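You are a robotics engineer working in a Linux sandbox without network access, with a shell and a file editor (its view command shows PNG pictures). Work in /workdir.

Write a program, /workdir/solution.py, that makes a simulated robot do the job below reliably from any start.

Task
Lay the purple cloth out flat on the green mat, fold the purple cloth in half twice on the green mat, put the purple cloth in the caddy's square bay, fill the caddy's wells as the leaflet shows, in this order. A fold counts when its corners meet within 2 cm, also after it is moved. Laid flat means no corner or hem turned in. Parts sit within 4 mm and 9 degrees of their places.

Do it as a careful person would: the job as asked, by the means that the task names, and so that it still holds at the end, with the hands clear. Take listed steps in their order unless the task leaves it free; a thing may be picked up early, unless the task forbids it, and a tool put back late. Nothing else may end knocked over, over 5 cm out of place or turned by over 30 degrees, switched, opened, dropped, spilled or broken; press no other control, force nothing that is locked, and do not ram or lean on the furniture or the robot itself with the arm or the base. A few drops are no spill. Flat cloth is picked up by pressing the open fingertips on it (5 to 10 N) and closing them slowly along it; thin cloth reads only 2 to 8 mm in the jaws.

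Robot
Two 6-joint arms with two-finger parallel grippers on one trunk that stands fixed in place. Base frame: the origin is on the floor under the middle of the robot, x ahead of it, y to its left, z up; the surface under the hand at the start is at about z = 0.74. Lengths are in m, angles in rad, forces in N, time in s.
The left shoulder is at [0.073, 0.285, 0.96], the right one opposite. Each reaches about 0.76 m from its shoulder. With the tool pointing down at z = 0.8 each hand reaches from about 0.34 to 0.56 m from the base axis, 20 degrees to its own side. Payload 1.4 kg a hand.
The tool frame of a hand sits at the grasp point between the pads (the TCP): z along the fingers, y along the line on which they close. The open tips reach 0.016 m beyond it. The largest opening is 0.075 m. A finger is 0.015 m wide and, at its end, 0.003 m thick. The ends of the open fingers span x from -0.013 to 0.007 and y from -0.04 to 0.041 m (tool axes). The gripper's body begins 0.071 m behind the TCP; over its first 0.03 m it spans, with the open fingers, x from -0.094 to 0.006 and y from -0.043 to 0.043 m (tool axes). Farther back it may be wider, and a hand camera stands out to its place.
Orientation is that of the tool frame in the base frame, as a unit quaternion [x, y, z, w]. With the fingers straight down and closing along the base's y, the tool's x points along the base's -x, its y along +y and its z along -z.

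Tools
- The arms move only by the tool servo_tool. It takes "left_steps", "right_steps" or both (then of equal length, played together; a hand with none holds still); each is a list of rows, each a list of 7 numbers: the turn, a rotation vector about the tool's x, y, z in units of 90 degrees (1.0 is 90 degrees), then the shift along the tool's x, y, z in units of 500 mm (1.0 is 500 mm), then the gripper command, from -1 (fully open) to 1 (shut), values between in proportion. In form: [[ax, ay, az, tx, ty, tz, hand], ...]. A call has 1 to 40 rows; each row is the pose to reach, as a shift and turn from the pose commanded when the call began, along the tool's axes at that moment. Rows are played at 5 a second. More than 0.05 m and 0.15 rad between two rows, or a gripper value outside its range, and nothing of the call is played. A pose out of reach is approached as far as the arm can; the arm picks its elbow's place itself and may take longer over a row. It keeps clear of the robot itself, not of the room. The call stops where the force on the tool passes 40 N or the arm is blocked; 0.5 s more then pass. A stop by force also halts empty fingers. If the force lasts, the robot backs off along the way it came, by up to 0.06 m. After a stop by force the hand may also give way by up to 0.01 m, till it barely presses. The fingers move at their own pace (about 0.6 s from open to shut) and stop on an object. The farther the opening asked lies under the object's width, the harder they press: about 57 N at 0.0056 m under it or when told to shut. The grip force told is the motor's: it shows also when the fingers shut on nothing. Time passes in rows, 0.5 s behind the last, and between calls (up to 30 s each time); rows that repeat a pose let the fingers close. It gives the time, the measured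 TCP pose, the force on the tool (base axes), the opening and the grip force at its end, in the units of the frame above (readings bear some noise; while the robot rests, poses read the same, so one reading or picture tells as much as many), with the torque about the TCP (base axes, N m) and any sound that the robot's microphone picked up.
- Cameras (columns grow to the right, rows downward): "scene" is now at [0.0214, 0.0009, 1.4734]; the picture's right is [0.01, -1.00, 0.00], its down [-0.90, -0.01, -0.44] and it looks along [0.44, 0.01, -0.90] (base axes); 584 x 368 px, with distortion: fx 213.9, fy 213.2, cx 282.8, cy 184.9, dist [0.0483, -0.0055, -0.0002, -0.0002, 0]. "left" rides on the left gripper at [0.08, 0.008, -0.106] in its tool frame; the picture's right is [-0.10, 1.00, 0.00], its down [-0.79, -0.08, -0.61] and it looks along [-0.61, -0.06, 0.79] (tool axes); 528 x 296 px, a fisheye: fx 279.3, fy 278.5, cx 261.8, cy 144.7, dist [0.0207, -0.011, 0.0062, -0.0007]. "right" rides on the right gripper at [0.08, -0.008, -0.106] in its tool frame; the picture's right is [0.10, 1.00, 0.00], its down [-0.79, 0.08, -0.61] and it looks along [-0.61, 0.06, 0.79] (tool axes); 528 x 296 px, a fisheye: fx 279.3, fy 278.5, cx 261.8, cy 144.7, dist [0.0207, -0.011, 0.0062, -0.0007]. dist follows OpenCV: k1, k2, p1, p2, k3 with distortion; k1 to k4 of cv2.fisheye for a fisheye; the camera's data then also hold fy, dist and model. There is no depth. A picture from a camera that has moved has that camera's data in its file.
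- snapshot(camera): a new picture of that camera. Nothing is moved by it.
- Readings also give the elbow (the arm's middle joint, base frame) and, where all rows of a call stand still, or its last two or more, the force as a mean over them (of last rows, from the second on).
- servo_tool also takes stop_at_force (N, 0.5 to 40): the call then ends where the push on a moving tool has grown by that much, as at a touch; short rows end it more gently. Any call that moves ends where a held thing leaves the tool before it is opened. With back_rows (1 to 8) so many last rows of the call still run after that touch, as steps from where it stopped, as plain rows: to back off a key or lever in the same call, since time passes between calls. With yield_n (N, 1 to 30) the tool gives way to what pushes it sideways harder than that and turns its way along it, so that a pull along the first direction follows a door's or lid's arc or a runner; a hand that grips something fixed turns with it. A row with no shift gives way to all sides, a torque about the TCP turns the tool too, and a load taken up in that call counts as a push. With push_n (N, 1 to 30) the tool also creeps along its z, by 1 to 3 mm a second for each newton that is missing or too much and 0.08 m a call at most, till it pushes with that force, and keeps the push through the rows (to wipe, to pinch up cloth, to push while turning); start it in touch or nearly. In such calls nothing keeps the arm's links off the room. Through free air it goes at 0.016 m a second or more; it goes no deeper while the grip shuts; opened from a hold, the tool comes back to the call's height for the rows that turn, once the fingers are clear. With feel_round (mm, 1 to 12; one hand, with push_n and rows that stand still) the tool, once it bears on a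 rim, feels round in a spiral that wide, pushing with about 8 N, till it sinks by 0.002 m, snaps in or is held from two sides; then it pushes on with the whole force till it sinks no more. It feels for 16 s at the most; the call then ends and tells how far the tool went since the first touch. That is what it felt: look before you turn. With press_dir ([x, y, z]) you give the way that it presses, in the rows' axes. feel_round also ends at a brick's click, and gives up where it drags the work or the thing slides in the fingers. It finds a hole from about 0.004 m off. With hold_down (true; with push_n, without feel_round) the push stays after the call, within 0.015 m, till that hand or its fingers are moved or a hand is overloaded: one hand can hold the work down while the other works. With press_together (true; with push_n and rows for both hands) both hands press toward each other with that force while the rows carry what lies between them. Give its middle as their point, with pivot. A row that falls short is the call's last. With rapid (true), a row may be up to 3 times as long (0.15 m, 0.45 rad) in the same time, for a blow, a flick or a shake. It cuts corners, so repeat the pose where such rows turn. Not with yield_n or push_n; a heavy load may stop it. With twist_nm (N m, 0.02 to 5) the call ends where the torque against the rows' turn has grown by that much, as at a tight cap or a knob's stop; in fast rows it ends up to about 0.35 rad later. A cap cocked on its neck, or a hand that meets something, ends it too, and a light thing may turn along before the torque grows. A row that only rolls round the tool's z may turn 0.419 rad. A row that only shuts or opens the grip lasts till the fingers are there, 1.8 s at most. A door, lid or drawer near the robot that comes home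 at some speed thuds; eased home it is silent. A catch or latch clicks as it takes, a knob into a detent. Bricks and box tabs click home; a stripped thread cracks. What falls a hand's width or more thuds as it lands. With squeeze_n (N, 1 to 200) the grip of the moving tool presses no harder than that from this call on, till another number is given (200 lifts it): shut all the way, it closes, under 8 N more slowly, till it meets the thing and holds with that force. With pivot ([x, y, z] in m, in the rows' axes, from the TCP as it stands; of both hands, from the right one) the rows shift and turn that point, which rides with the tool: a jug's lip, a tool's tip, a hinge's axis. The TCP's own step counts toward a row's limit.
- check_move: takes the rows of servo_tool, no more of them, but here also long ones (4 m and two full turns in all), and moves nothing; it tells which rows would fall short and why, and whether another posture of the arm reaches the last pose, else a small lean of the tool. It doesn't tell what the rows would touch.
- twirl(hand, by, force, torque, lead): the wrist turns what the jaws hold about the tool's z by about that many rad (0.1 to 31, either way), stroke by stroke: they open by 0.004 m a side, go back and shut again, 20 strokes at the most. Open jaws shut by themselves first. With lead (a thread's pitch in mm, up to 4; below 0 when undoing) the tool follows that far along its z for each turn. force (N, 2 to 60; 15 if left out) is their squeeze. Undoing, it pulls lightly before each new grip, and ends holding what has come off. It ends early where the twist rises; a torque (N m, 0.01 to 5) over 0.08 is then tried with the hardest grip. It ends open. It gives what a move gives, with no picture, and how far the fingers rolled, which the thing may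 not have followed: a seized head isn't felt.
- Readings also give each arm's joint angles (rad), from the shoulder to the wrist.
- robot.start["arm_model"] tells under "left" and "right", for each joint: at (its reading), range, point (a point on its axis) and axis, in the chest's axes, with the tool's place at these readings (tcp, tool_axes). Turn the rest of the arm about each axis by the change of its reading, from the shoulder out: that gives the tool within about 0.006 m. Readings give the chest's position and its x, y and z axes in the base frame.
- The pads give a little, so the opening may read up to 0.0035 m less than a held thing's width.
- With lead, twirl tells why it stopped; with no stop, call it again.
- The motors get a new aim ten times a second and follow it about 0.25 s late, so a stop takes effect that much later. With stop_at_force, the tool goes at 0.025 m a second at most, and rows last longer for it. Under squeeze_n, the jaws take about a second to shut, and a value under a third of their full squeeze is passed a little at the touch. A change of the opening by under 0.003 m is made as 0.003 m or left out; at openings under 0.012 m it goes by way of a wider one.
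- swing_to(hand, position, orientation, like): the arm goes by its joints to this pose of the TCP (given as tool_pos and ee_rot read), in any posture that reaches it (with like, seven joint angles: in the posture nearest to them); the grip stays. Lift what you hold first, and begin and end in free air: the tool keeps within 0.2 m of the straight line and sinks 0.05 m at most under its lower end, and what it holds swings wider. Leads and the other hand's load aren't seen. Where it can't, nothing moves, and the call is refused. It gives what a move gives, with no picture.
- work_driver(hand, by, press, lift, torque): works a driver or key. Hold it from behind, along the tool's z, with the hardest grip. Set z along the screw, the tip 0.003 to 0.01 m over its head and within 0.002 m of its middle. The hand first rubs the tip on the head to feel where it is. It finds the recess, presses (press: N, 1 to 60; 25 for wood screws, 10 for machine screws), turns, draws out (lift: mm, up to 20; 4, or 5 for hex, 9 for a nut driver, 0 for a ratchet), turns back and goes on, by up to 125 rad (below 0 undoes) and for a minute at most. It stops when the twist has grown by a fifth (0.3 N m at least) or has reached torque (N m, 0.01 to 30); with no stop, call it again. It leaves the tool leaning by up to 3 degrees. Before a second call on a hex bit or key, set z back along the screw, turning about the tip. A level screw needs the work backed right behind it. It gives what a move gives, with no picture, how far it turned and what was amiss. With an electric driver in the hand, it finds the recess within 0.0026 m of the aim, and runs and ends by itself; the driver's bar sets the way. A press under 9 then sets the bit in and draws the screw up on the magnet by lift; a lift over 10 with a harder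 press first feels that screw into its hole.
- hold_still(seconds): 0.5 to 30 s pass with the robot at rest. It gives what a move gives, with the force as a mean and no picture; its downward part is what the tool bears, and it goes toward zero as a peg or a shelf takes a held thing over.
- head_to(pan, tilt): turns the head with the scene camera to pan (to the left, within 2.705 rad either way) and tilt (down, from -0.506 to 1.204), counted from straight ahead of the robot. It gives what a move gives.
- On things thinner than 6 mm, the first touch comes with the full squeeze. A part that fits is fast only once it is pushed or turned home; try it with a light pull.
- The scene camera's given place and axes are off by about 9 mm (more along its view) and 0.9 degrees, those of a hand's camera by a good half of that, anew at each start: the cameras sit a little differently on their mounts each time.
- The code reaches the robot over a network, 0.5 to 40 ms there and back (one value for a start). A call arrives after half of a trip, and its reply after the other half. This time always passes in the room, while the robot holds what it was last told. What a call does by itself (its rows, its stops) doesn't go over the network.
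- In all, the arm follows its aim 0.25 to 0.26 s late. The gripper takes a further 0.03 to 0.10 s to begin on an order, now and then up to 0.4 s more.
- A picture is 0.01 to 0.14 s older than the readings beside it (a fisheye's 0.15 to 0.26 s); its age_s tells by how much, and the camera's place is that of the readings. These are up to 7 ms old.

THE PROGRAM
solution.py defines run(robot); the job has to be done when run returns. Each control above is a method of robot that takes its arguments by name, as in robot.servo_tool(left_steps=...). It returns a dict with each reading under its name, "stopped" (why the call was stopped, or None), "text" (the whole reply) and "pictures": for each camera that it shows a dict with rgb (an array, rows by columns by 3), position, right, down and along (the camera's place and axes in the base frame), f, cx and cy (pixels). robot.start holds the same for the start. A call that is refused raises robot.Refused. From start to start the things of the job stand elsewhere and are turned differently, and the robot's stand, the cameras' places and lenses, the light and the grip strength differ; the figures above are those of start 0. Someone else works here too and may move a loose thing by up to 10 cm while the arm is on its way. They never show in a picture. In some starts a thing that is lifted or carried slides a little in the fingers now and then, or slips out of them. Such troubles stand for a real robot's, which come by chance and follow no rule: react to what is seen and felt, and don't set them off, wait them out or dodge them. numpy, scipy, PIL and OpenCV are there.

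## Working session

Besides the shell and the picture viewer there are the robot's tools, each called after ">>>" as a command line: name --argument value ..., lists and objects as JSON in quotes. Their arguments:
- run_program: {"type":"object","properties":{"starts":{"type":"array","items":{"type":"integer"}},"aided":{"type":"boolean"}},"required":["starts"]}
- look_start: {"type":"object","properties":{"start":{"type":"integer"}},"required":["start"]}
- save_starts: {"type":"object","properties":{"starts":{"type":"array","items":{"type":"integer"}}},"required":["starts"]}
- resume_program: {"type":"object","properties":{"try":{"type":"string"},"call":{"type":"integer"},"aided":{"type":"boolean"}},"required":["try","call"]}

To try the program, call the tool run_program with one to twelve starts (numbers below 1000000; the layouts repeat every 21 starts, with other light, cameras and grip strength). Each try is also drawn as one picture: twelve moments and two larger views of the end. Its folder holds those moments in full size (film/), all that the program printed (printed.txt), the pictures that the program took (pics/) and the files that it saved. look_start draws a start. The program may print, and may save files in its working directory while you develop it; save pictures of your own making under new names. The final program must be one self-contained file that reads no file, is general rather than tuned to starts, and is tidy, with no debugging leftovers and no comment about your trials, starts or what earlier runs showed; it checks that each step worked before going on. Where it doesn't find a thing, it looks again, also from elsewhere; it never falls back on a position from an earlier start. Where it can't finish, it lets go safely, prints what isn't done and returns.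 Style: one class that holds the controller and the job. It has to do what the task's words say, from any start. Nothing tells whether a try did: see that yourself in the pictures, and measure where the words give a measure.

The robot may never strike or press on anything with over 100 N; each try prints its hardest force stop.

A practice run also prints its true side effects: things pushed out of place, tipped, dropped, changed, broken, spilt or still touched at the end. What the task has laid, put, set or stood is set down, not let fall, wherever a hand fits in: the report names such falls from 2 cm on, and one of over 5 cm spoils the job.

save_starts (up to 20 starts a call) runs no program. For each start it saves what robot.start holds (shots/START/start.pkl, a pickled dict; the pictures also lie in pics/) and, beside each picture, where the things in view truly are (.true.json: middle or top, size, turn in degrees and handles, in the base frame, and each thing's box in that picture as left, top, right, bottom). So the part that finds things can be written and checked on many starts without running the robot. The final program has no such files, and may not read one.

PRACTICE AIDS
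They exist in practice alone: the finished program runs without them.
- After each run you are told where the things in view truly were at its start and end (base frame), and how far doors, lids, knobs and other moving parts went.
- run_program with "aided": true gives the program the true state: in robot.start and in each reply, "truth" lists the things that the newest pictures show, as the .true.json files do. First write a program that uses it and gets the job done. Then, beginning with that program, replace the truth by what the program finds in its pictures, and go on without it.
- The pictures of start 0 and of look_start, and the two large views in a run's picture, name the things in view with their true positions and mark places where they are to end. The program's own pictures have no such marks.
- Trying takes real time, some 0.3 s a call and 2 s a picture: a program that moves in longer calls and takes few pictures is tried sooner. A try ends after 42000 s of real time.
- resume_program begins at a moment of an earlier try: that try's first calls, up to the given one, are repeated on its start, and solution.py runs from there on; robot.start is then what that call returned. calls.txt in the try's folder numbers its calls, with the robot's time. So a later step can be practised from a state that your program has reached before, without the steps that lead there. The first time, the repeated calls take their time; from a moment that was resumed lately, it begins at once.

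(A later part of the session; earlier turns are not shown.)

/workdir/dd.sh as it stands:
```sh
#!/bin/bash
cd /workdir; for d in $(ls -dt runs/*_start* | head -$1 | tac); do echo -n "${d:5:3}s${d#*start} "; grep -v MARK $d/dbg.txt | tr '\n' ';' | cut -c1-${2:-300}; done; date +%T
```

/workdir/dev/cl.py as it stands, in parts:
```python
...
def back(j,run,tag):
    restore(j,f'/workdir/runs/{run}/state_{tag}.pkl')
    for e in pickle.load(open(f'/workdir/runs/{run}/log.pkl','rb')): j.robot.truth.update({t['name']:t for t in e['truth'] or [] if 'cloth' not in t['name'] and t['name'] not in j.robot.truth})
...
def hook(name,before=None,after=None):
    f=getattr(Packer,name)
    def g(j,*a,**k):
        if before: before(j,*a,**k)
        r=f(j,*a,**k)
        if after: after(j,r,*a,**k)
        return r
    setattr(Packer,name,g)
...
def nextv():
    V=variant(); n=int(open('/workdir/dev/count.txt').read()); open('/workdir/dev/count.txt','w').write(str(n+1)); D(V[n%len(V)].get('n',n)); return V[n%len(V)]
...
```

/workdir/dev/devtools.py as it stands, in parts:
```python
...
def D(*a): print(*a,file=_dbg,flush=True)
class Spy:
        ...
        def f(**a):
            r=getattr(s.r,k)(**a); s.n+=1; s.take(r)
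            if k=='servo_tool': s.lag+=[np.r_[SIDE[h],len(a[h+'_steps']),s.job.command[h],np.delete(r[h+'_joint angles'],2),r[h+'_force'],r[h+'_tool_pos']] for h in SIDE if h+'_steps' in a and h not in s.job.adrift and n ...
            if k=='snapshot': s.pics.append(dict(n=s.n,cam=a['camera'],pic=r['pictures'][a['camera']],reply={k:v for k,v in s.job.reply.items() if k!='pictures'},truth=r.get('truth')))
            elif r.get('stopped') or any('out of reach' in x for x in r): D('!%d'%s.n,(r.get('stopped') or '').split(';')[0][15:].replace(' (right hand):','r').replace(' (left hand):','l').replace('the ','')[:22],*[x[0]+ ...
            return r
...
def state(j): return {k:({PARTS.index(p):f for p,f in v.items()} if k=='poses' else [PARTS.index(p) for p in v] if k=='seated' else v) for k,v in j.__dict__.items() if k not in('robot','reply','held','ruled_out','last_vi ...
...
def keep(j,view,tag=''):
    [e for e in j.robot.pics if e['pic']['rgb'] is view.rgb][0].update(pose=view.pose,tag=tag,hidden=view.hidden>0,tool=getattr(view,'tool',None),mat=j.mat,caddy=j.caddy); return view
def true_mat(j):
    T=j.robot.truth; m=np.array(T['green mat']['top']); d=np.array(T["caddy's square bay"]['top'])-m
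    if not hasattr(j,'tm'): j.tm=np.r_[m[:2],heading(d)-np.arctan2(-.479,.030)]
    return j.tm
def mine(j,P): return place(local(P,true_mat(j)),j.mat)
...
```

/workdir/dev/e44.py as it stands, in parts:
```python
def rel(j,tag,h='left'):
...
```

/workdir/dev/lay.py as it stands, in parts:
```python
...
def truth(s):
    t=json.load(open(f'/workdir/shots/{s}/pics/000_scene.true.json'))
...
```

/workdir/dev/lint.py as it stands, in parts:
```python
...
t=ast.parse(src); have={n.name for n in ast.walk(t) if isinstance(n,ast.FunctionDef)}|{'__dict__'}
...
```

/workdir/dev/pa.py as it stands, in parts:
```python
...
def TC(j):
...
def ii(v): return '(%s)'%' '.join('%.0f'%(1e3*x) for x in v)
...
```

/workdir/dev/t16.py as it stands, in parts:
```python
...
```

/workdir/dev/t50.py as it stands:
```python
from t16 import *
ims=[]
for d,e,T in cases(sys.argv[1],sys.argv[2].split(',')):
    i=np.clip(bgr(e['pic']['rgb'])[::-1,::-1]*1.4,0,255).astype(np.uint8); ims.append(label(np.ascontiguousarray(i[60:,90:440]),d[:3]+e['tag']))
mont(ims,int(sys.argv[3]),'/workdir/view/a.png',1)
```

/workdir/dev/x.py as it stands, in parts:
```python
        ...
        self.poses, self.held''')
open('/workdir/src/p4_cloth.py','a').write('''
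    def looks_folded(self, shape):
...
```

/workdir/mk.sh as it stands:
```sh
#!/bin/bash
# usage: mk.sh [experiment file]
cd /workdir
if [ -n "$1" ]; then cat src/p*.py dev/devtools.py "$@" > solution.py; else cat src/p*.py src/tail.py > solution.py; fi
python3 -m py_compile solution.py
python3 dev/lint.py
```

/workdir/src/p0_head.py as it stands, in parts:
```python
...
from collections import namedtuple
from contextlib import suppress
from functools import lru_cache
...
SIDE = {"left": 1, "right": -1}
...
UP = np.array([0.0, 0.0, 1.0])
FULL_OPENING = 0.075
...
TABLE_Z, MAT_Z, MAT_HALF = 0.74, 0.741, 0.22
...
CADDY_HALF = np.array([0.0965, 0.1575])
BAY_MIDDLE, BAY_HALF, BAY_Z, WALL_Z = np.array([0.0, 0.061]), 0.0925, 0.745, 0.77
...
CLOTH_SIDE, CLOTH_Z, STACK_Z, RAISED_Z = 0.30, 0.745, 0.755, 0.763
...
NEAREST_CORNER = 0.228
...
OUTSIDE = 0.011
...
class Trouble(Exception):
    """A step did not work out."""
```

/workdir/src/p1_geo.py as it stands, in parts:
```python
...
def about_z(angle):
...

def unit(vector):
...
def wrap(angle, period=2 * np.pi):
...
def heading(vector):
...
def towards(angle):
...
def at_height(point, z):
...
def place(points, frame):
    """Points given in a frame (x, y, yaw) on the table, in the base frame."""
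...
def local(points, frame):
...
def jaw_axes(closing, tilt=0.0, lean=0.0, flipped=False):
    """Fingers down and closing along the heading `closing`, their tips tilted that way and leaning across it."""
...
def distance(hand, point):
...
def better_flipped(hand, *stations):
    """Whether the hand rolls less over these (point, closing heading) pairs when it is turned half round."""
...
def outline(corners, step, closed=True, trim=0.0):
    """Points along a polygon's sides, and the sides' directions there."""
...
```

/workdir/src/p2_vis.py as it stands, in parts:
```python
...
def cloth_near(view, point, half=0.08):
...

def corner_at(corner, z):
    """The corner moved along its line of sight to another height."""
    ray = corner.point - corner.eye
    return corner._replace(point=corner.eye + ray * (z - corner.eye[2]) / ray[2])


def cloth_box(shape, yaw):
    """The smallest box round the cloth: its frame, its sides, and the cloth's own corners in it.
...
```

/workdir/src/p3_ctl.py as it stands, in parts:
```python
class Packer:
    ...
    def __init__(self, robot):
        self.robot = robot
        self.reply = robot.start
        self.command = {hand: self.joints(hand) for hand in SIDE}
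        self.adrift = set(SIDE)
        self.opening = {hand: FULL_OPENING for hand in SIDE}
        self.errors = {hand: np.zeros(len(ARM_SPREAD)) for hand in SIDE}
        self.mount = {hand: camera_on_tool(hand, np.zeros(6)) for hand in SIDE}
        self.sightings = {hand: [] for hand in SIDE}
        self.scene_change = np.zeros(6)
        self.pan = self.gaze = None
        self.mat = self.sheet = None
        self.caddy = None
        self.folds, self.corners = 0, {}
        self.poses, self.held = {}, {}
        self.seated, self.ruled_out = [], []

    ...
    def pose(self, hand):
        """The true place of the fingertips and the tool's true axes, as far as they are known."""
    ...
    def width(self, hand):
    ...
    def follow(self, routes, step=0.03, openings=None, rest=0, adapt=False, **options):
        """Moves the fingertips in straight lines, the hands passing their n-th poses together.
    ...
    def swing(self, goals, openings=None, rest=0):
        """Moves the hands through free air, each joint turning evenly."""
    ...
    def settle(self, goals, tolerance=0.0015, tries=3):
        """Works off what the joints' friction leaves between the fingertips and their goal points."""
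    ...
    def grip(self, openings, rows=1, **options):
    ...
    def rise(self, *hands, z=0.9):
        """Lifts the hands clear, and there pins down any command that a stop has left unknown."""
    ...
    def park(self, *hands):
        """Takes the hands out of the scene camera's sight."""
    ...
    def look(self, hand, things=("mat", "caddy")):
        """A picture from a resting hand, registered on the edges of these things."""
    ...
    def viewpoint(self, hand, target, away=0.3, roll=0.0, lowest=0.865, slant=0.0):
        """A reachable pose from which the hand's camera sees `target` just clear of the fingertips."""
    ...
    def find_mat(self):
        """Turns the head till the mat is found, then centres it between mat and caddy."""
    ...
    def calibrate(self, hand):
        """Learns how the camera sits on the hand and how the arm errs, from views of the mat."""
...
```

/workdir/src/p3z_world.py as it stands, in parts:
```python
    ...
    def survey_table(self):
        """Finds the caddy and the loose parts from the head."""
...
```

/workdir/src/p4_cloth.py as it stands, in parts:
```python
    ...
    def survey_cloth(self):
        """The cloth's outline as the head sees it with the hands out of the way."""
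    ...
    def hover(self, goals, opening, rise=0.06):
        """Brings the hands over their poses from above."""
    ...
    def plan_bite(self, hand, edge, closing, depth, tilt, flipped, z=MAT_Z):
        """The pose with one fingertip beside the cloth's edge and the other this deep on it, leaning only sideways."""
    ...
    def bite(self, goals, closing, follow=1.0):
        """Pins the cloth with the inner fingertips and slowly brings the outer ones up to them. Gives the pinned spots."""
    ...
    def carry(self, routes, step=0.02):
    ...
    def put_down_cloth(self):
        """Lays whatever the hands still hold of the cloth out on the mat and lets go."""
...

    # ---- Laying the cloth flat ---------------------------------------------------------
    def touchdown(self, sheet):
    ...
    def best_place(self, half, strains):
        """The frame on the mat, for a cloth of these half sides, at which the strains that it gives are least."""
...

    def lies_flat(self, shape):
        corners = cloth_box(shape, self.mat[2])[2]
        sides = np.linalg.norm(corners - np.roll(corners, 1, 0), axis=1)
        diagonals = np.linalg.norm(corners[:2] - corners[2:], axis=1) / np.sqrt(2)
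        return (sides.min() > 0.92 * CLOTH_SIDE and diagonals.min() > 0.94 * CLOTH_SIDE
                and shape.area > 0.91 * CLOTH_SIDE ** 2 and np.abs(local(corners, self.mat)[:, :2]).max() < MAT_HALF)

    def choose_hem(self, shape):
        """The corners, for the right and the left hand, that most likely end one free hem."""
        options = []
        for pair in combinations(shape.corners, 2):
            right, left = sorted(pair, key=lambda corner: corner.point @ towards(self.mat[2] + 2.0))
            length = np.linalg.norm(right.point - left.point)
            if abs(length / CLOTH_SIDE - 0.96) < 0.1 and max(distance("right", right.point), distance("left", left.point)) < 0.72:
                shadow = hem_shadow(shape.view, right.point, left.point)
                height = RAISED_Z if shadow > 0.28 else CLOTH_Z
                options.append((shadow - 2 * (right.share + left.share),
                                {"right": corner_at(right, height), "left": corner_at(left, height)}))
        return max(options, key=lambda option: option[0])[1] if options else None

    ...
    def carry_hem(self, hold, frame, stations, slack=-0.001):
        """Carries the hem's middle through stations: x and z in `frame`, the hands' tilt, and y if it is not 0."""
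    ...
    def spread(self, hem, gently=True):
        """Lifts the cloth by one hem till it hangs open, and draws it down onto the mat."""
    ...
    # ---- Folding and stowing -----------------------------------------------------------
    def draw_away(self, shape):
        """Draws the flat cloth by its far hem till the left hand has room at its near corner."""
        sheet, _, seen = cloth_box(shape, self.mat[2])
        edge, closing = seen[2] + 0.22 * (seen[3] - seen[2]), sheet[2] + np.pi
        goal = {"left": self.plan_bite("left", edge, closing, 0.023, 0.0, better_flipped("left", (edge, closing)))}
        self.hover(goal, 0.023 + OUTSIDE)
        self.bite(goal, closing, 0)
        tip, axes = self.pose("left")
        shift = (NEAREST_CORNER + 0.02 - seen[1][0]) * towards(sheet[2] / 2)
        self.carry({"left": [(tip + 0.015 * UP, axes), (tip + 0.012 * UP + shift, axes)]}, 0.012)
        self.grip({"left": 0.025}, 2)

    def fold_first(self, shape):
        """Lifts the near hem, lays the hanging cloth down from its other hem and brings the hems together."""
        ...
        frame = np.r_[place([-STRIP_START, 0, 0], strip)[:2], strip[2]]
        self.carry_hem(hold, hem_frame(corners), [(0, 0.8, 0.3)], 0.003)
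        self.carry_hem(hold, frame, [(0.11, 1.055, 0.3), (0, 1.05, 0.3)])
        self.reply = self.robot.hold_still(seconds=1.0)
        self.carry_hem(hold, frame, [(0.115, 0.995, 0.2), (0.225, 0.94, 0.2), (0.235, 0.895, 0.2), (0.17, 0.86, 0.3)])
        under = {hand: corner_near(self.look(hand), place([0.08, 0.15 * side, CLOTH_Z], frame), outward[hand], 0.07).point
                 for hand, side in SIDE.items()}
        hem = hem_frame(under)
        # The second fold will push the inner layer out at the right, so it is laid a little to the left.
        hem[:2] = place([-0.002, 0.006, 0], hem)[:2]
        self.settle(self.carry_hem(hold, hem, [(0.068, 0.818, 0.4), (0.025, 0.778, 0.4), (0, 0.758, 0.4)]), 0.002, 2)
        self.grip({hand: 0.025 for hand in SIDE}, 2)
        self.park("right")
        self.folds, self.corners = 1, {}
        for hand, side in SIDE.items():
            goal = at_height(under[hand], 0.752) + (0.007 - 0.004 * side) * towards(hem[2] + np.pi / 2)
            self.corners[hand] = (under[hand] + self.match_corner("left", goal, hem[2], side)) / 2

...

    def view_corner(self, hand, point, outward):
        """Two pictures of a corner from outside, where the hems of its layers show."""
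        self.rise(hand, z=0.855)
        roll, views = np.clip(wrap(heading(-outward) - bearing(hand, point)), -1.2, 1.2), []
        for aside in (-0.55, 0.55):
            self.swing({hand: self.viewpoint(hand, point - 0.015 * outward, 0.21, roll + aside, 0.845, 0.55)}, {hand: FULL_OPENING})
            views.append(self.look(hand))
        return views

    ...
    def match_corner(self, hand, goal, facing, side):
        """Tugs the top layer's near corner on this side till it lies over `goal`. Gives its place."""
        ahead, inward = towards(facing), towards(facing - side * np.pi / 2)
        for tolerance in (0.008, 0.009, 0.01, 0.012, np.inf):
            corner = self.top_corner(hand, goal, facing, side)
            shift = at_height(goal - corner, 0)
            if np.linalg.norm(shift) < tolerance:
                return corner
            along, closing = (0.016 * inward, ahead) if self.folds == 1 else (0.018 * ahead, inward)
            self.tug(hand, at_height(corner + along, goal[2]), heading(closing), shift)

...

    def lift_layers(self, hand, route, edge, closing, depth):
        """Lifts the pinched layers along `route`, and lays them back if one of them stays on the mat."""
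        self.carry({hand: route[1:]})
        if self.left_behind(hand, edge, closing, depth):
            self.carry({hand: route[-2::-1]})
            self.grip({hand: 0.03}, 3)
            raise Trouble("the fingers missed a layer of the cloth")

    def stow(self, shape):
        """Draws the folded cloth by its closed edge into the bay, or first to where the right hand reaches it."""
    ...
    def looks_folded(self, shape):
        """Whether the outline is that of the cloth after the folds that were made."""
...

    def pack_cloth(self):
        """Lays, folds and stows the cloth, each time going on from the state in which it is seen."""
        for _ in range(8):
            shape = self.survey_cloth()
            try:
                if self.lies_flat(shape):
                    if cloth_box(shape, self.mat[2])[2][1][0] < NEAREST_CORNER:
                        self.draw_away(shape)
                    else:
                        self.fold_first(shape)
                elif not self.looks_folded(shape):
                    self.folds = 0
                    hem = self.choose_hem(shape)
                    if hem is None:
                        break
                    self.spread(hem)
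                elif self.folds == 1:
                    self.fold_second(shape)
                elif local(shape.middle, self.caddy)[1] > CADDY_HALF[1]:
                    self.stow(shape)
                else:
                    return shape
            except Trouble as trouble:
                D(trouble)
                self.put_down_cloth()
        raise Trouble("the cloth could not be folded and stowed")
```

```bash
cd /workdir && for d in runs/*_start*; do if grep -qi "cloth slipped" $d/dbg.txt 2>/dev/null; then echo -n "${d:5} "; grep -B1 -i "cloth slipped" $d/dbg.txt | tr '\n' ';' | cut -c1-200; fi; done; echo; echo "runs with spread:"; grep -l "open" runs/*/dbg.txt | sed 's/.*start//; s/.dbg.txt//' | sort -n | uniq -c | awk '{printf "%s:%s ",$2,$1}'; sed -n 90,100p runs/078_start53/calls.txt | cut -c1-200
```

```text
043_start19 MARK laid 77 t 129;EXC Trouble('the cloth slipped out of the fingers') ['experiment:1430', 'fold_first:1283', 'carry_hem:1227', 'carry:1100'];
044_start19 pin [[-69, 132, 807], [-129, -127, 752]];EXC Trouble('the cloth slipped out of the fingers') ['experiment:1440', 'fold_first:1306', 'carry_hem:1251', 'carry:1129'];
046_start3   ! 255 servo_tool stopped in row 4 (right hand): the held thing left the tool; the commanded pose is now the measured one [];the cloth slipped out of the fingers;
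048_start12   ! 95 servo_tool None [('right hand out of reach, approached as far as the arm can', 'row 1 (row 1: the arm would meet the other arm; short by 0.022 m and 0.087 rad)')];the cloth slipped out of the f
048_start17   ! 94 servo_tool stopped in row 12 (right hand): the held thing left the tool; the commanded pose is now the measured one [];the cloth slipped out of the fingers;d20 l40 | l pin 18 -40 w1.8 land 52 -
048_start8   ! 89 servo_tool stopped in row 6 (right hand): the held thing left the tool; the commanded pose is now the measured one [];the cloth slipped out of the fingers;--;  ! 198 servo_tool stopped in row 7
051_start0 !93 21 (right hand): the held thing left the tool;EXC Trouble('the cloth slipped out of the fingers') ['experiment:1487', 'fold_first:1349', 'carry_hem:1283', 'carry:1133'];
051_start10 MARK laid 73 t 122;EXC Trouble('the cloth slipped out of the fingers') ['experiment:1487', 'fold_first:1346', 'carry_hem:1283', 'carry:1133'];
051_start19 !100 4 (right hand): the held thing left the tool;EXC Trouble('the cloth slipped out of the fingers') ['experiment:1487', 'fold_first:1346', 'carry_hem:1283', 'carry:1133'];
051_start6 !88 4 (right hand): the held thing left the tool;EXC Trouble('the cloth slipped out of the fingers') ['experiment:1487', 'fold_first:1346', 'carry_hem:1283', 'carry:1133'];
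061_start22 !95 5 (right hand): the held thing left the tool;EXC Trouble('the cloth slipped out of the fingers') ['experiment:1494', 'fold_first:1334', 'carry_hem:1270', 'carry:1128'];
078_start53 !96 4r held thing left too;the cloth slipped out of the fingers;

runs with spread:
0:3 1:1 3:8 4:1 5:1 7:2 8:3 9:2 10:15 11:3 12:2 13:1 14:1 15:1 16:1 17:3 19:3 20:1 24:1 42:1 43:1 44:1 45:1 51:1 53:1 90 156.8 s servo_tool
91 157.7 s servo_tool
92 158.4 s servo_tool
93 159.1 s servo_tool
94 159.8 s servo_tool
95 167.3 s servo_tool
96 169.0 s servo_tool
97 169.9 s servo_tool
98 171.2 s servo_tool
99 171.9 s swing_to
100 177.4 s servo_tool
```

```bash
cd /workdir && cat dev/ed.py && cp src/p4_cloth.py dev/p4_with_tugs.py.txt && python3 - <<'E'
import re
p='/workdir/src/p4_cloth.py'; s=open(p).read()
def swap(name,new):
    global s
    m=re.search(r'    def %s\(.*?(?=\n    def |\n    # ----|\Z)'%name,s,re.S); assert m,name
    s=s[:m.start()]+new+s[m.end()+(0 if new else 1):]
for n in('view_corner','tug','match_corner','top_corner','draw_away'): swap(n,'')
swap('lies_flat','''    def lies_open(self, shape):
        """Whether the cloth lies in one layer, with its near hem stretched out."""
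        seen = cloth_box(shape, self.sheet[2])[2]
        return shape.area > 0.82 * CLOTH_SIDE ** 2 and np.linalg.norm(seen[1] - seen[0]) > 0.9 * CLOTH_SIDE

    def far_corners(self, shape):
        """For the left and the right side, the open cloth's far corner and the way to where it would lie if flat."""
        seen = cloth_box(shape, self.sheet[2])[2]
        ahead = 0.975 * CLOTH_SIDE * unit(np.cross(seen[1] - seen[0], UP))
        return {1: (seen[2], seen[1] + ahead - seen[2]), -1: (seen[3], seen[0] + ahead - seen[3])}

    def lies_flat(self, shape):
        corners = cloth_box(shape, self.sheet[2])[2]
        sides = np.linalg.norm(corners - np.roll(corners, 1, 0), axis=1)
        diagonals = np.linalg.norm(corners[:2] - corners[2:], axis=1) / np.sqrt(2)
        return (min(*sides, *diagonals) > 0.915 * CLOTH_SIDE and shape.area > 0.9 * CLOTH_SIDE ** 2
                and np.abs(local(corners, self.mat)[:, :2]).max() < MAT_HALF)

    def pull_corner(self, side, corner, shift):
        """Pinches the open cloth's edge just before its far corner on this side, and draws it along the mat."""
        edge, closing = corner - 0.025 * towards(self.sheet[2]), self.sheet[2] - side * np.pi / 2
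        hand = min(SIDE, key=lambda hand: distance(hand, edge))
        goal = {hand: self.plan_bite(hand, edge, closing, 0.028, 0.0, better_flipped(hand, (edge, closing)))}
        self.hover(goal, 0.028 + OUTSIDE)
        self.bite(goal, closing)
        tip, axes = self.pose(hand)
        self.carry({hand: [(tip + 0.015 * UP, axes), (tip + 0.008 * UP + shift + 0.008 * unit(shift), axes)]}, 0.012)
        self.grip({hand: 0.025}, 2)
''')
a=s.index("        # The second fold will push"); b=s.index("    def lift_layers")
s=s[:a]+'''        # The second fold pushes the inner layer out and away, so it is laid a little left of and before its place.
        hem[:2] = place([-0.01, 0.011, 0], hem)[:2]
        self.settle(self.carry_hem(hold, hem, [(0.068, 0.818, 0.4), (0.025, 0.778, 0.4), (0, 0.758, 0.4)]), 0.002, 2)
        self.grip({hand: 0.025 for hand in SIDE}, 2)
        self.folds = 1

    def fold_second(self, shape):
        """Takes both layers at the strip's right end and lays them over onto its left end."""
        hand, (strip, _, seen) = "left", cloth_box(shape, self.mat[2])
        closing = strip[2] + np.pi / 2
        flipped = better_flipped(hand, ((seen[0] + seen[3]) / 2, closing), ((seen[1] + seen[2]) / 2, closing))
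        ends = []
        for corner, side in ((seen[1], 1), (seen[0], -1)):
            self.hover({hand: (corner - 0.005 * towards(strip[2]), jaw_axes(closing, 0, 0, flipped))}, 0.034 + OUTSIDE, rise=0.08)
            ends.append(outer_corner(self.look(hand), at_height(corner, 0.747), strip[2], side))
        way = unit(ends[0] - ends[1])
        closing, edge = heading(way), ends[1] + 0.078 * np.cross(way, UP)
        start = self.bite({hand: self.plan_bite(hand, edge, closing, 0.034, 0.1, flipped)}, closing)[hand]
        span = ends[0] - ends[1] - 2 * ((start - edge) @ way) * way - 0.003 * np.cross(way, UP)
        route = [(start + share * span + height * UP, jaw_axes(closing, tilt, 0, flipped)) for share, height, tilt in
                 ((0, 0.008, 0.1), (0.08, 0.065, 0.1), (0.31, 0.118, -0.05), (0.55, 0.134, -0.4),
                  (0.82, 0.103, -0.8), (1, 0.057, -1), (1.04, 0.018, -1))]
        self.lift_layers(hand, route[:3], edge, closing, 0.024)
        self.carry({hand: route[3:]})
        self.settle({hand: route[-1][0]}, 0.002, 2)
        self.slip_out(hand)
        self.folds = 2

    def slip_out(self, hand):
        """Lets go of the cloth and draws the fingers back along themselves."""
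        self.grip({hand: 0.03}, 3)
        tip, axes = self.pose(hand)
        self.follow({hand: [(tip - 0.04 * axes[:, 2], axes)]}, 0.015, adapt=True)

'''+s[b:]
swap('pack_cloth','''    def lay_flat(self):
        """Spreads the cloth, and pulls out a corner that has stayed behind. Gives its outline."""
        pulls = 0
        for _ in range(7):
            shape = self.survey_cloth()
            if self.lies_flat(shape):
                return shape
            with self.handling_cloth():
                if self.lies_open(shape) and pulls < 2:
                    pulls += 1
                    side, pull = max(self.far_corners(shape).items(), key=lambda entry: np.linalg.norm(entry[1][1]))
                    self.pull_corner(side, *pull)
                else:
                    pulls = 0
                    self.spread(self.choose_hem(shape))
        raise Trouble("the cloth could not be laid flat")

    def pack_cloth(self):
        """Lays, folds and stows the cloth, each time going on from the state in which it is seen."""
        shape = self.lay_flat()
        for _ in range(10):
            if not self.looks_folded(shape):
                self.folds = 0
                if not self.lies_open(shape):
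                    shape = self.lay_flat()
            near_left = cloth_box(shape, self.sheet[2])[2][1]
            with self.handling_cloth():
                if self.folds == 0 and near_left[0] < NEAREST_CORNER:
                    self.pull_corner(1, self.far_corners(shape)[1][0], (NEAREST_CORNER + 0.012 - near_left[0]) * towards(self.sheet[2] / 2))
                elif self.folds == 0:
                    self.fold_first(shape)
                elif self.folds == 1:
                    self.fold_second(shape)
                elif local(shape.middle, self.caddy)[1] > CADDY_HALF[1]:
                    self.stow(shape)
                else:
                    return shape
            shape = self.survey_cloth()
        raise Trouble("the cloth could not be folded and stowed")

''')
s=s.replace('''    # ---- Laying the cloth flat''','''    @contextmanager
    def handling_cloth(self):
        """Frees the hands if the step within fails, so that another can be tried."""
        try:
            yield
        except Trouble as trouble:
            D(trouble)
            self.put_down_cloth()

    # ---- Laying the cloth flat''')
s=s.replace('''        return max(options, key=lambda option: option[0])[1] if options else None''','''        if not options:
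            raise Trouble("no free hem of the cloth is to be seen")
        return max(options, key=lambda option: option[0])[1]''')
open(p,'w').write(s)
for f,a,b in(('p0_head','import suppress','import contextmanager, suppress'),('p3_ctl','self.folds, self.corners = 0, {}','self.folds = 0'),
 ('p2_vis','def corner_at(','''def outer_corner(view, point, facing, side):
    """The near corner, on this side, of a box round all the layers that end close to `point`."""
    edge = local(cloth_near(view, point, 0.04).edge, (0, 0, facing))
    return place([np.percentile(edge[:, 0], 5), np.percentile(edge[:, 1], 50 + 45 * side), point[2]], (0, 0, facing))


def corner_at(''')):
    p='/workdir/src/%s.py'%f; t=open(p).read(); assert a in t; open(p,'w').write(t.replace(a,b))
E
cat > dev/ca.py <<'E'
def TT(j): return mine(j,j.robot.truth['purple cloth']['own_corners'])
def gaps(j,tag=''):
    P=np.round(local(TT(j),j.mat)*1e3).astype(int)[:,:2]; f=lambda v:'%d/%d'%tuple(v)
    D(tag+('A%s B%s'%(f(P[0]-P[3]),f(P[1]-P[2])) if j.folds==1 else 'A%s B%s D%s M%d'%(f(P[0]-P[2]),f(P[1]-P[2]),f(P[3]-P[2]),round(cdist(P,P).max()))))
def _sc(j,s):
    keep(j,s.view,'Xc%d'%j.folds); n=j.robot.n; pickle.dump(state(j),open(f'state_{n}.pkl','wb')); z=cloth_box(s,j.mat[2])[1]; c=j.robot.truth['purple cloth']; T=TT(j)
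    if c['lies_open']>.6: D('@%d'%n,'open',c['lies_open'],'s%.0f'%(1e3*np.linalg.norm(T-np.roll(T,1,0),axis=1).min())+('' if j.lies_flat(s) else ' NOTFLAT'))
    elif j.folds: gaps(j,'@%d '%n+('' if j.looks_folded(s) else 'ODD%s%.2f '%(ii(z),s.area/z.prod())))
hook('survey_cloth',after=_sc)
hook('pull_corner',before=lambda j,h,c,s: D('pull%d'%h+ii((s@about_z(j.mat[2]))[:2])))
def begin(j):
    j.park(); j.find_mat(); true_mat(j); TC(j)
    for h in SIDE: j.calibrate(h); j.park(h)
    j.survey_table(); j.sheet=j.best_place([.15,.15],j.sheet_strains)
def bayshot(j):
    h='right'; j.rise(h); j.swing({h:j.viewpoint(h,place([.02,.061,.76],j.caddy),.3)},{h:FULL_OPENING}); keep(j,j.look(h),'XBay')
    D('C'+ii(local(TT(j)[2],j.caddy)[:2]-BAY_MIDDLE),'top',j.robot.truth['purple cloth']['top_z'])
E
cat > dev/e45.py <<'E'
def stow2(j,V):
    h='right'; shape=j.survey_cloth(); stack,size,_=cloth_box(shape,j.mat[2])
    edge,closing=place([-0.005,-size[1]/2,STACK_Z],stack),stack[2]+np.pi/2
    bay=np.r_[place(at_height(BAY_MIDDLE,0),j.caddy)[:2],j.caddy[2]]; st=V['path']
    flipped=better_flipped(h,(edge,closing),(place(st[-1][:3],bay),bay[2]+np.pi/2))
    j.swing({h:j.viewpoint(h,edge,0.28)},{h:FULL_OPENING})
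    stack,size,seen=cloth_box(cloth_near(j.look(h),at_height(stack,STACK_Z),0.15),stack[2])
    edge,closing=(seen[0]+seen[3])/2,heading(seen[3]-seen[0])+np.pi/2
    goal={h:j.plan_bite(h,edge,closing,V['dep'],0.2,flipped)}; j.hover(goal,V['dep']+OUTSIDE); j.bite(goal,closing); D(rel(j,'b',h),'w%.0f'%(1e3*j.width(h)))
    tip,axes=j.pose(h); route=[(tip+V.get('up',.025)*UP,axes)]+[(place([x,min(y,local(tip,bay)[1]),z],bay),jaw_axes(bay[2]+np.pi/2,t,0,flipped)) for x,y,z,t in st]
    j.carry({h:route[:2]},.015); D(rel(j,'m',h)); j.carry({h:route[2:]},.015); j.settle({h:route[-1][0]},.003,1); D(rel(j,'e1',h)); j.slip_out(h); bayshot(j); gaps(j)
def experiment(j):
    V=nextv(); back(j,*V['at']); j.folds=2; stow2(j,V)
E
cat > dev/variant.txt <<'E'
[dict(at=('086_start43','end'),**v) for v in (
dict(n='t.5',dep=.034,path=[(-.005,0.25,0.775,0.5),(-.008,0.16,0.805,0.5),(-.008,0.04,0.805,0.6),(-.008,-0.025,0.786,0.6),(-.008,-0.045,0.77,0.5)]),
dict(n='t1',dep=.034,path=[(-.005,0.25,0.775,0.9),(-.008,0.16,0.8,1),(-.008,0.04,0.8,1),(-.008,-0.035,0.786,1),(-.008,-0.05,0.775,0.9)]),
)]
E
echo 0 > dev/count.txt; ./mk.sh dev/cl.py dev/pa.py dev/ca.py dev/e44.py dev/e45.py; grep MARK runs/086_start43/dbg.txt; tail -9 runs/086_start43/calls.txt
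```

```text
import glob
def sub(*pairs):
    for a,b in zip(pairs[::2],pairs[1::2]):
        hit=[f for f in glob.glob('/workdir/src/*.py') if a in open(f).read()]
        if not hit: print('MISSING:',a[:70])
        for f in hit: s=open(f).read(); open(f,'w').write(s.replace(a,b))
def cut(a,z,b):
    hit=[f for f in glob.glob('/workdir/src/*.py') if a in open(f).read()]
    assert len(hit)==1,(a,hit); s=open(hit[0]).read(); i=s.index(a); k=s.index(z,i+1) if z else len(s)
    open(hit[0],'w').write(s[:i]+b+s[k:])
MARK end 18 t 270
153 267.2 s servo_tool
154 270.4 s servo_tool
155 270.4 s snapshot
156 273.3 s head_to
157 274.1 s servo_tool
158 278.8 s servo_tool
159 278.8 s snapshot
160 278.9 s snapshot
161 278.9 s snapshot
```

>>> resume_program --try "086_start43" --call 155 --aided true

```text
start 43: the program ran to its end; ended at 327 s after 36 calls; force stops 0; side effects: none; picture: runs/089_start43/film.png
truly, at the start (base frame, m): purple cloth middle [0.424, -0.207, 0.749], its own corners [[0.522, -0.254, 0.762], [0.242, -0.185, 0.766], [0.299, -0.187, 0.748], [0.587, -0.154, 0.743]], 43% lying open; green mat top [0.443, 0.087, 0.741], turned -84.0 degrees; caddy's square bay top [0.526, -0.386, 0.745], turned -84.0 degrees; wax tin middle [0.265, -0.42, 0.76], turned 27.0 degrees; chrome paste tin middle [0.364, -0.424, 0.76], turned 151.0 degrees; alloy polish bottle middle [0.278, -0.541, 0.782], turned 158.0 degrees; touch-up paint bottle middle [0.348, -0.5, 0.77], turned -160.0 degrees; visor spray bottle middle [0.312, -0.651, 0.785], turned 33.0 degrees; saddle soap bottle middle [0.374, -0.335, 0.78], turned 28.0 degrees; spoke brush middle [0.405, -0.608, 0.777], turned 71.0 degrees; caddy middle [0.532, -0.446, 0.755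], turned -84.0 degrees
truly, at the end (base frame, m):
```

>>> resume_program --try "086_start43" --call 155 --aided true

```text
start 43: the program ran to its end; ended at 321 s after 35 calls; force stops 0; side effects: none; picture: runs/090_start43/film.png
truly, at the start (base frame, m): purple cloth middle [0.424, -0.207, 0.749], its own corners [[0.522, -0.254, 0.762], [0.242, -0.185, 0.766], [0.299, -0.187, 0.748], [0.587, -0.154, 0.743]], 43% lying open; green mat top [0.443, 0.087, 0.741], turned -84.0 degrees; caddy's square bay top [0.526, -0.386, 0.745], turned -84.0 degrees; wax tin middle [0.265, -0.42, 0.76], turned 27.0 degrees; chrome paste tin middle [0.364, -0.424, 0.76], turned 151.0 degrees; alloy polish bottle middle [0.278, -0.541, 0.782], turned 158.0 degrees; touch-up paint bottle middle [0.348, -0.5, 0.77], turned -160.0 degrees; visor spray bottle middle [0.312, -0.651, 0.785], turned 33.0 degrees; saddle soap bottle middle [0.374, -0.335, 0.78], turned 28.0 degrees; spoke brush middle [0.405, -0.608, 0.777], turned 71.0 degrees; caddy middle [0.532, -0.446, 0.755], turned -84.0 degrees
truly, at the end (base frame, m):
```

```bash
cd /workdir && ./dd.sh 2; cd dev; python3 t50.py '0[89][09]_start43' XBb,XBm,XBe1,XBay 4
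```

```text
089s43 t.5;@3 A18/11 B-2/-2 D4/-6 M24;b A17/16 B-2/1 D7/2 w9;m A22/13 B2/-1 D16/-3;e1 A33/5 B5/-4 D22/-4;C(-57 84) top 0.789;A33/5 B5/-4 D19/-9 M33;
090s43 t1;@3 A18/11 B-2/-2 D4/-6 M24;b A17/15 B-2/2 D5/-1 w9;m A27/14 B-0/-1 D21/-5;e1 A39/-0 B5/-5 D26/-12;C(-42 89) top 0.791;A38/0 B4/-5 D22/-15 M38;
10:47:22
```

View /workdir/view/a.png

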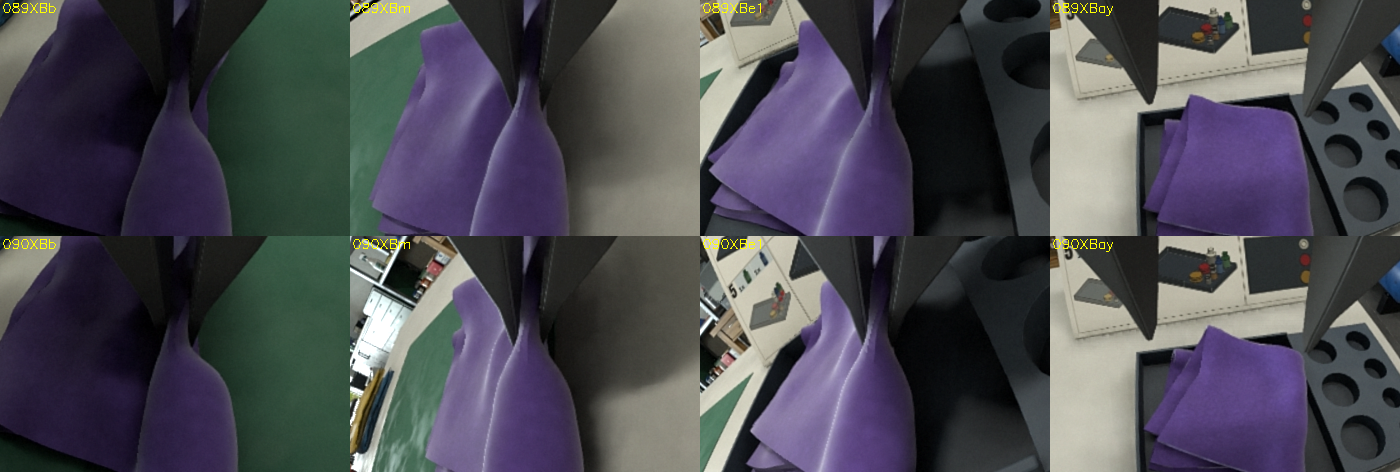

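```bash
cd /workdir && cat > dev/e45.py <<'E'
def take(j,h,shape,k,V,end):
    stack,size,seen=cloth_box(shape,j.mat[2]); a,b=(3,2) if k=='far' else (0,3)
    edge,closing=at_height((seen[a]+seen[b])/2,STACK_Z),heading(seen[b]-seen[a])+np.pi/2
    flipped=better_flipped(h,(edge,closing),end)
    j.swing({h:j.viewpoint(h,edge,0.28)},{h:FULL_OPENING})
    stack,size,seen=cloth_box(cloth_near(j.look(h),at_height(stack,STACK_Z),0.15),stack[2])
    edge,closing=(seen[a]+seen[b])/2+V.get('off',0)*unit(seen[b]-seen[a]),heading(seen[b]-seen[a])+np.pi/2
    goal={h:j.plan_bite(h,edge,closing,V['dep'],0.2,flipped)}; j.hover(goal,V['dep']+OUTSIDE); j.bite(goal,closing); D(rel(j,'b',h),'w%.0f'%(1e3*j.width(h)))
    return flipped,closing
def turnit(j,V):
    h='left'; shape=j.survey_cloth(); flipped,closing=take(j,h,shape,'far',V,(shape.middle+[0,-.25,0],j.mat[2]+np.pi/2))
    tip,axes=j.pose(h); f=np.r_[tip[:2],j.mat[2]]; T=wrap(closing-j.mat[2]-np.pi/2)
    route=[(tip+.02*UP,axes)]+[(place([x,y,z],f),jaw_axes(closing-s*T,t,0,flipped)) for x,y,z,t,s in V['turn']]
    j.carry({h:route[:3]},.015); D(rel(j,'m',h)); j.carry({h:route[3:]},.015); j.slip_out(h)
def stow2(j,V):
    h='right'; shape=j.survey_cloth()
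    bay=np.r_[place(at_height(BAY_MIDDLE,0),j.caddy)[:2],j.caddy[2]]; st=V['path']
    flipped,closing=take(j,h,shape,'right',V,(place(st[-1][:3],bay),bay[2]+np.pi/2))
    tip,axes=j.pose(h); route=[(tip+V.get('up',.025)*UP,axes)]+[(place([x,min(y,local(tip,bay)[1]),z],bay),jaw_axes(bay[2]+np.pi/2,t,0,flipped)) for x,y,z,t in st]
    if V.get('steer'): route.insert(1,(.7*route[0][0]+.3*route[1][0],jaw_axes(heading(route[0][0]-route[1][0])+.1,.3,0,flipped))); route.insert(2,(.2*route[0][0]+.8*route[2][0],route[1][1]))
    j.carry({h:route[:-4]},.015); D(rel(j,'m',h)); j.carry({h:route[-4:]},.015); j.settle({h:route[-1][0]},.003,1); j.slip_out(h); bayshot(j); gaps(j)
def experiment(j):
    V=nextv(); back(j,*V['at']); j.folds=2
    if 'turn' in V: turnit(j,V)
    stow2(j,V)
E
cat > dev/variant.txt <<'E'
[dict(at=('086_start43','end'),path=[(-.005,0.25,0.775,0.4),(-.008,0.16,0.805,0.4),(-.008,0.04,0.805,0.4),(-.008,-0.025,0.786,0.4),(-.008,-0.05,0.77,0.4)],**v) for v in (
dict(n='arc',dep=.036,turn=[(.03,-.015,.78,.3,.25),(.05,-.06,.78,.4,.55),(.05,-.14,.775,.4,.9),(.04,-.22,.77,.4,1),(.03,-.28,.762,.4,1)]),
dict(n='lift',dep=.036,turn=[(-.05,0,.86,0,0),(-.08,-.04,.93,0,.8),(0,-.09,.9,0.1,1),(0.02,-.16,.85,.3,1),(.02,-.23,.8,.4,1),(.02,-.28,.762,.4,1)]),
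dict(n='steer',dep=.034,steer=1),
dict(n='off-20',dep=.034,off=-.02),
)]
E
echo 0 > dev/count.txt; ./mk.sh dev/cl.py dev/pa.py dev/ca.py dev/e44.py dev/e45.py
```

```text
(no output)
```

>>> resume_program --try "086_start43" --call 155 --aided true

```text
start 43: the program ran to its end; ended at 354 s after 51 calls; force stops 0; side effects: none; picture: runs/091_start43/film.png
truly, at the start (base frame, m): purple cloth middle [0.424, -0.207, 0.749], its own corners [[0.522, -0.254, 0.762], [0.242, -0.185, 0.766], [0.299, -0.187, 0.748], [0.587, -0.154, 0.743]], 43% lying open; green mat top [0.443, 0.087, 0.741], turned -84.0 degrees; caddy's square bay top [0.526, -0.386, 0.745], turned -84.0 degrees; wax tin middle [0.265, -0.42, 0.76], turned 27.0 degrees; chrome paste tin middle [0.364, -0.424, 0.76], turned 151.0 degrees; alloy polish bottle middle [0.278, -0.541, 0.782], turned 158.0 degrees; touch-up paint bottle middle [0.348, -0.5, 0.77], turned -160.0 degrees; visor spray bottle middle [0.312, -0.651, 0.785], turned 33.0 degrees; saddle soap bottle middle [0.374, -0.335, 0.78], turned 28.0 degrees; spoke brush middle [0.405, -0.608, 0.777], turned 71.0 degrees; caddy middle [0.532, -0.446, 0.755], turned -84.0 degrees
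truly, at the end (base frame, m):
```

>>> resume_program --try "086_start43" --call 155 --aided true

```text
start 43: the program ran to its end; ended at 352 s after 52 calls; force stops 0; side effects: none; picture: runs/092_start43/film.png
truly, at the start (base frame, m): purple cloth middle [0.424, -0.207, 0.749], its own corners [[0.522, -0.254, 0.762], [0.242, -0.185, 0.766], [0.299, -0.187, 0.748], [0.587, -0.154, 0.743]], 43% lying open; green mat top [0.443, 0.087, 0.741], turned -84.0 degrees; caddy's square bay top [0.526, -0.386, 0.745], turned -84.0 degrees; wax tin middle [0.265, -0.42, 0.76], turned 27.0 degrees; chrome paste tin middle [0.364, -0.424, 0.76], turned 151.0 degrees; alloy polish bottle middle [0.278, -0.541, 0.782], turned 158.0 degrees; touch-up paint bottle middle [0.348, -0.5, 0.77], turned -160.0 degrees; visor spray bottle middle [0.312, -0.651, 0.785], turned 33.0 degrees; saddle soap bottle middle [0.374, -0.335, 0.78], turned 28.0 degrees; spoke brush middle [0.405, -0.608, 0.777], turned 71.0 degrees; caddy middle [0.532, -0.446, 0.755], turned -84.0 degrees
truly, at the end (base frame, m):
```

>>> resume_program --try "086_start43" --call 155 --aided true

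```text
start 43: the program ran to its end; ended at 323 s after 30 calls; force stops 0; side effects: none; picture: runs/093_start43/film.png
truly, at the start (base frame, m): purple cloth middle [0.424, -0.207, 0.749], its own corners [[0.522, -0.254, 0.762], [0.242, -0.185, 0.766], [0.299, -0.187, 0.748], [0.587, -0.154, 0.743]], 43% lying open; green mat top [0.443, 0.087, 0.741], turned -84.0 degrees; caddy's square bay top [0.526, -0.386, 0.745], turned -84.0 degrees; wax tin middle [0.265, -0.42, 0.76], turned 27.0 degrees; chrome paste tin middle [0.364, -0.424, 0.76], turned 151.0 degrees; alloy polish bottle middle [0.278, -0.541, 0.782], turned 158.0 degrees; touch-up paint bottle middle [0.348, -0.5, 0.77], turned -160.0 degrees; visor spray bottle middle [0.312, -0.651, 0.785], turned 33.0 degrees; saddle soap bottle middle [0.374, -0.335, 0.78], turned 28.0 degrees; spoke brush middle [0.405, -0.608, 0.777], turned 71.0 degrees; caddy middle [0.532, -0.446, 0.755], turned -84.0 degrees
truly, at the end (base frame, m):
```

>>> resume_program --try "086_start43" --call 155 --aided true

```text
start 43: the program ran to its end; ended at 326 s after 36 calls; force stops 0; side effects: none; picture: runs/094_start43/film.png
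truly, at the start (base frame, m): purple cloth middle [0.424, -0.207, 0.749], its own corners [[0.522, -0.254, 0.762], [0.242, -0.185, 0.766], [0.299, -0.187, 0.748], [0.587, -0.154, 0.743]], 43% lying open; green mat top [0.443, 0.087, 0.741], turned -84.0 degrees; caddy's square bay top [0.526, -0.386, 0.745], turned -84.0 degrees; wax tin middle [0.265, -0.42, 0.76], turned 27.0 degrees; chrome paste tin middle [0.364, -0.424, 0.76], turned 151.0 degrees; alloy polish bottle middle [0.278, -0.541, 0.782], turned 158.0 degrees; touch-up paint bottle middle [0.348, -0.5, 0.77], turned -160.0 degrees; visor spray bottle middle [0.312, -0.651, 0.785], turned 33.0 degrees; saddle soap bottle middle [0.374, -0.335, 0.78], turned 28.0 degrees; spoke brush middle [0.405, -0.608, 0.777], turned 71.0 degrees; caddy middle [0.532, -0.446, 0.755], turned -84.0 degrees
truly, at the end (base frame, m):
```

```bash
cd /workdir && ./dd.sh 4; cd dev; python3 t50.py '09[1-4]_start43' XBb,XBm,XBay 5
```

```text
091s43 arc;@3 A18/11 B-2/-2 D4/-6 M24;b A18/11 B-1/-2 D8/-7 w9;m A21/-3 B-2/-1 D1/-9;@22 A9/-20 B-2/0 D-9/-11 M23;b A10/-20 B-2/-1 D-8/-15 w8;m A15/-17 B-2/-2 D-4/-18;C(55 78) top 0.786;A12/-22 B-2/-8 D-8/-19 M25;
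092s43 lift;@3 A18/11 B-2/-2 D4/-6 M24;b A18/11 B-1/-2 D5/-5 w10;m A11/16 B-3/13 D-9/27;@24 A26/-18 B8/1 D7/-4 M32;b A26/-18 B8/1 D8/-5 w10;m A27/-15 B7/1 D8/-5;C(61 64) top 0.787;A19/-21 B4/-2 D-4/-3 M29;
093s43 steer;@3 A18/11 B-2/-2 D4/-6 M24;b A18/13 B-2/0 D5/-3 w9;m A18/14 B-1/-1 D16/-5;C(-59 78) top 0.78;A25/9 B-2/-3 D14/-9 M30;
094s43 off-20;@3 A18/11 B-2/-2 D4/-6 M24;b A17/11 B-2/-1 D3/-6 w9;m A16/11 B-1/-4 D12/-7;C(-59 67) top 0.783;A22/10 B-2/-5 D14/-5 M28;
11:06:14
```

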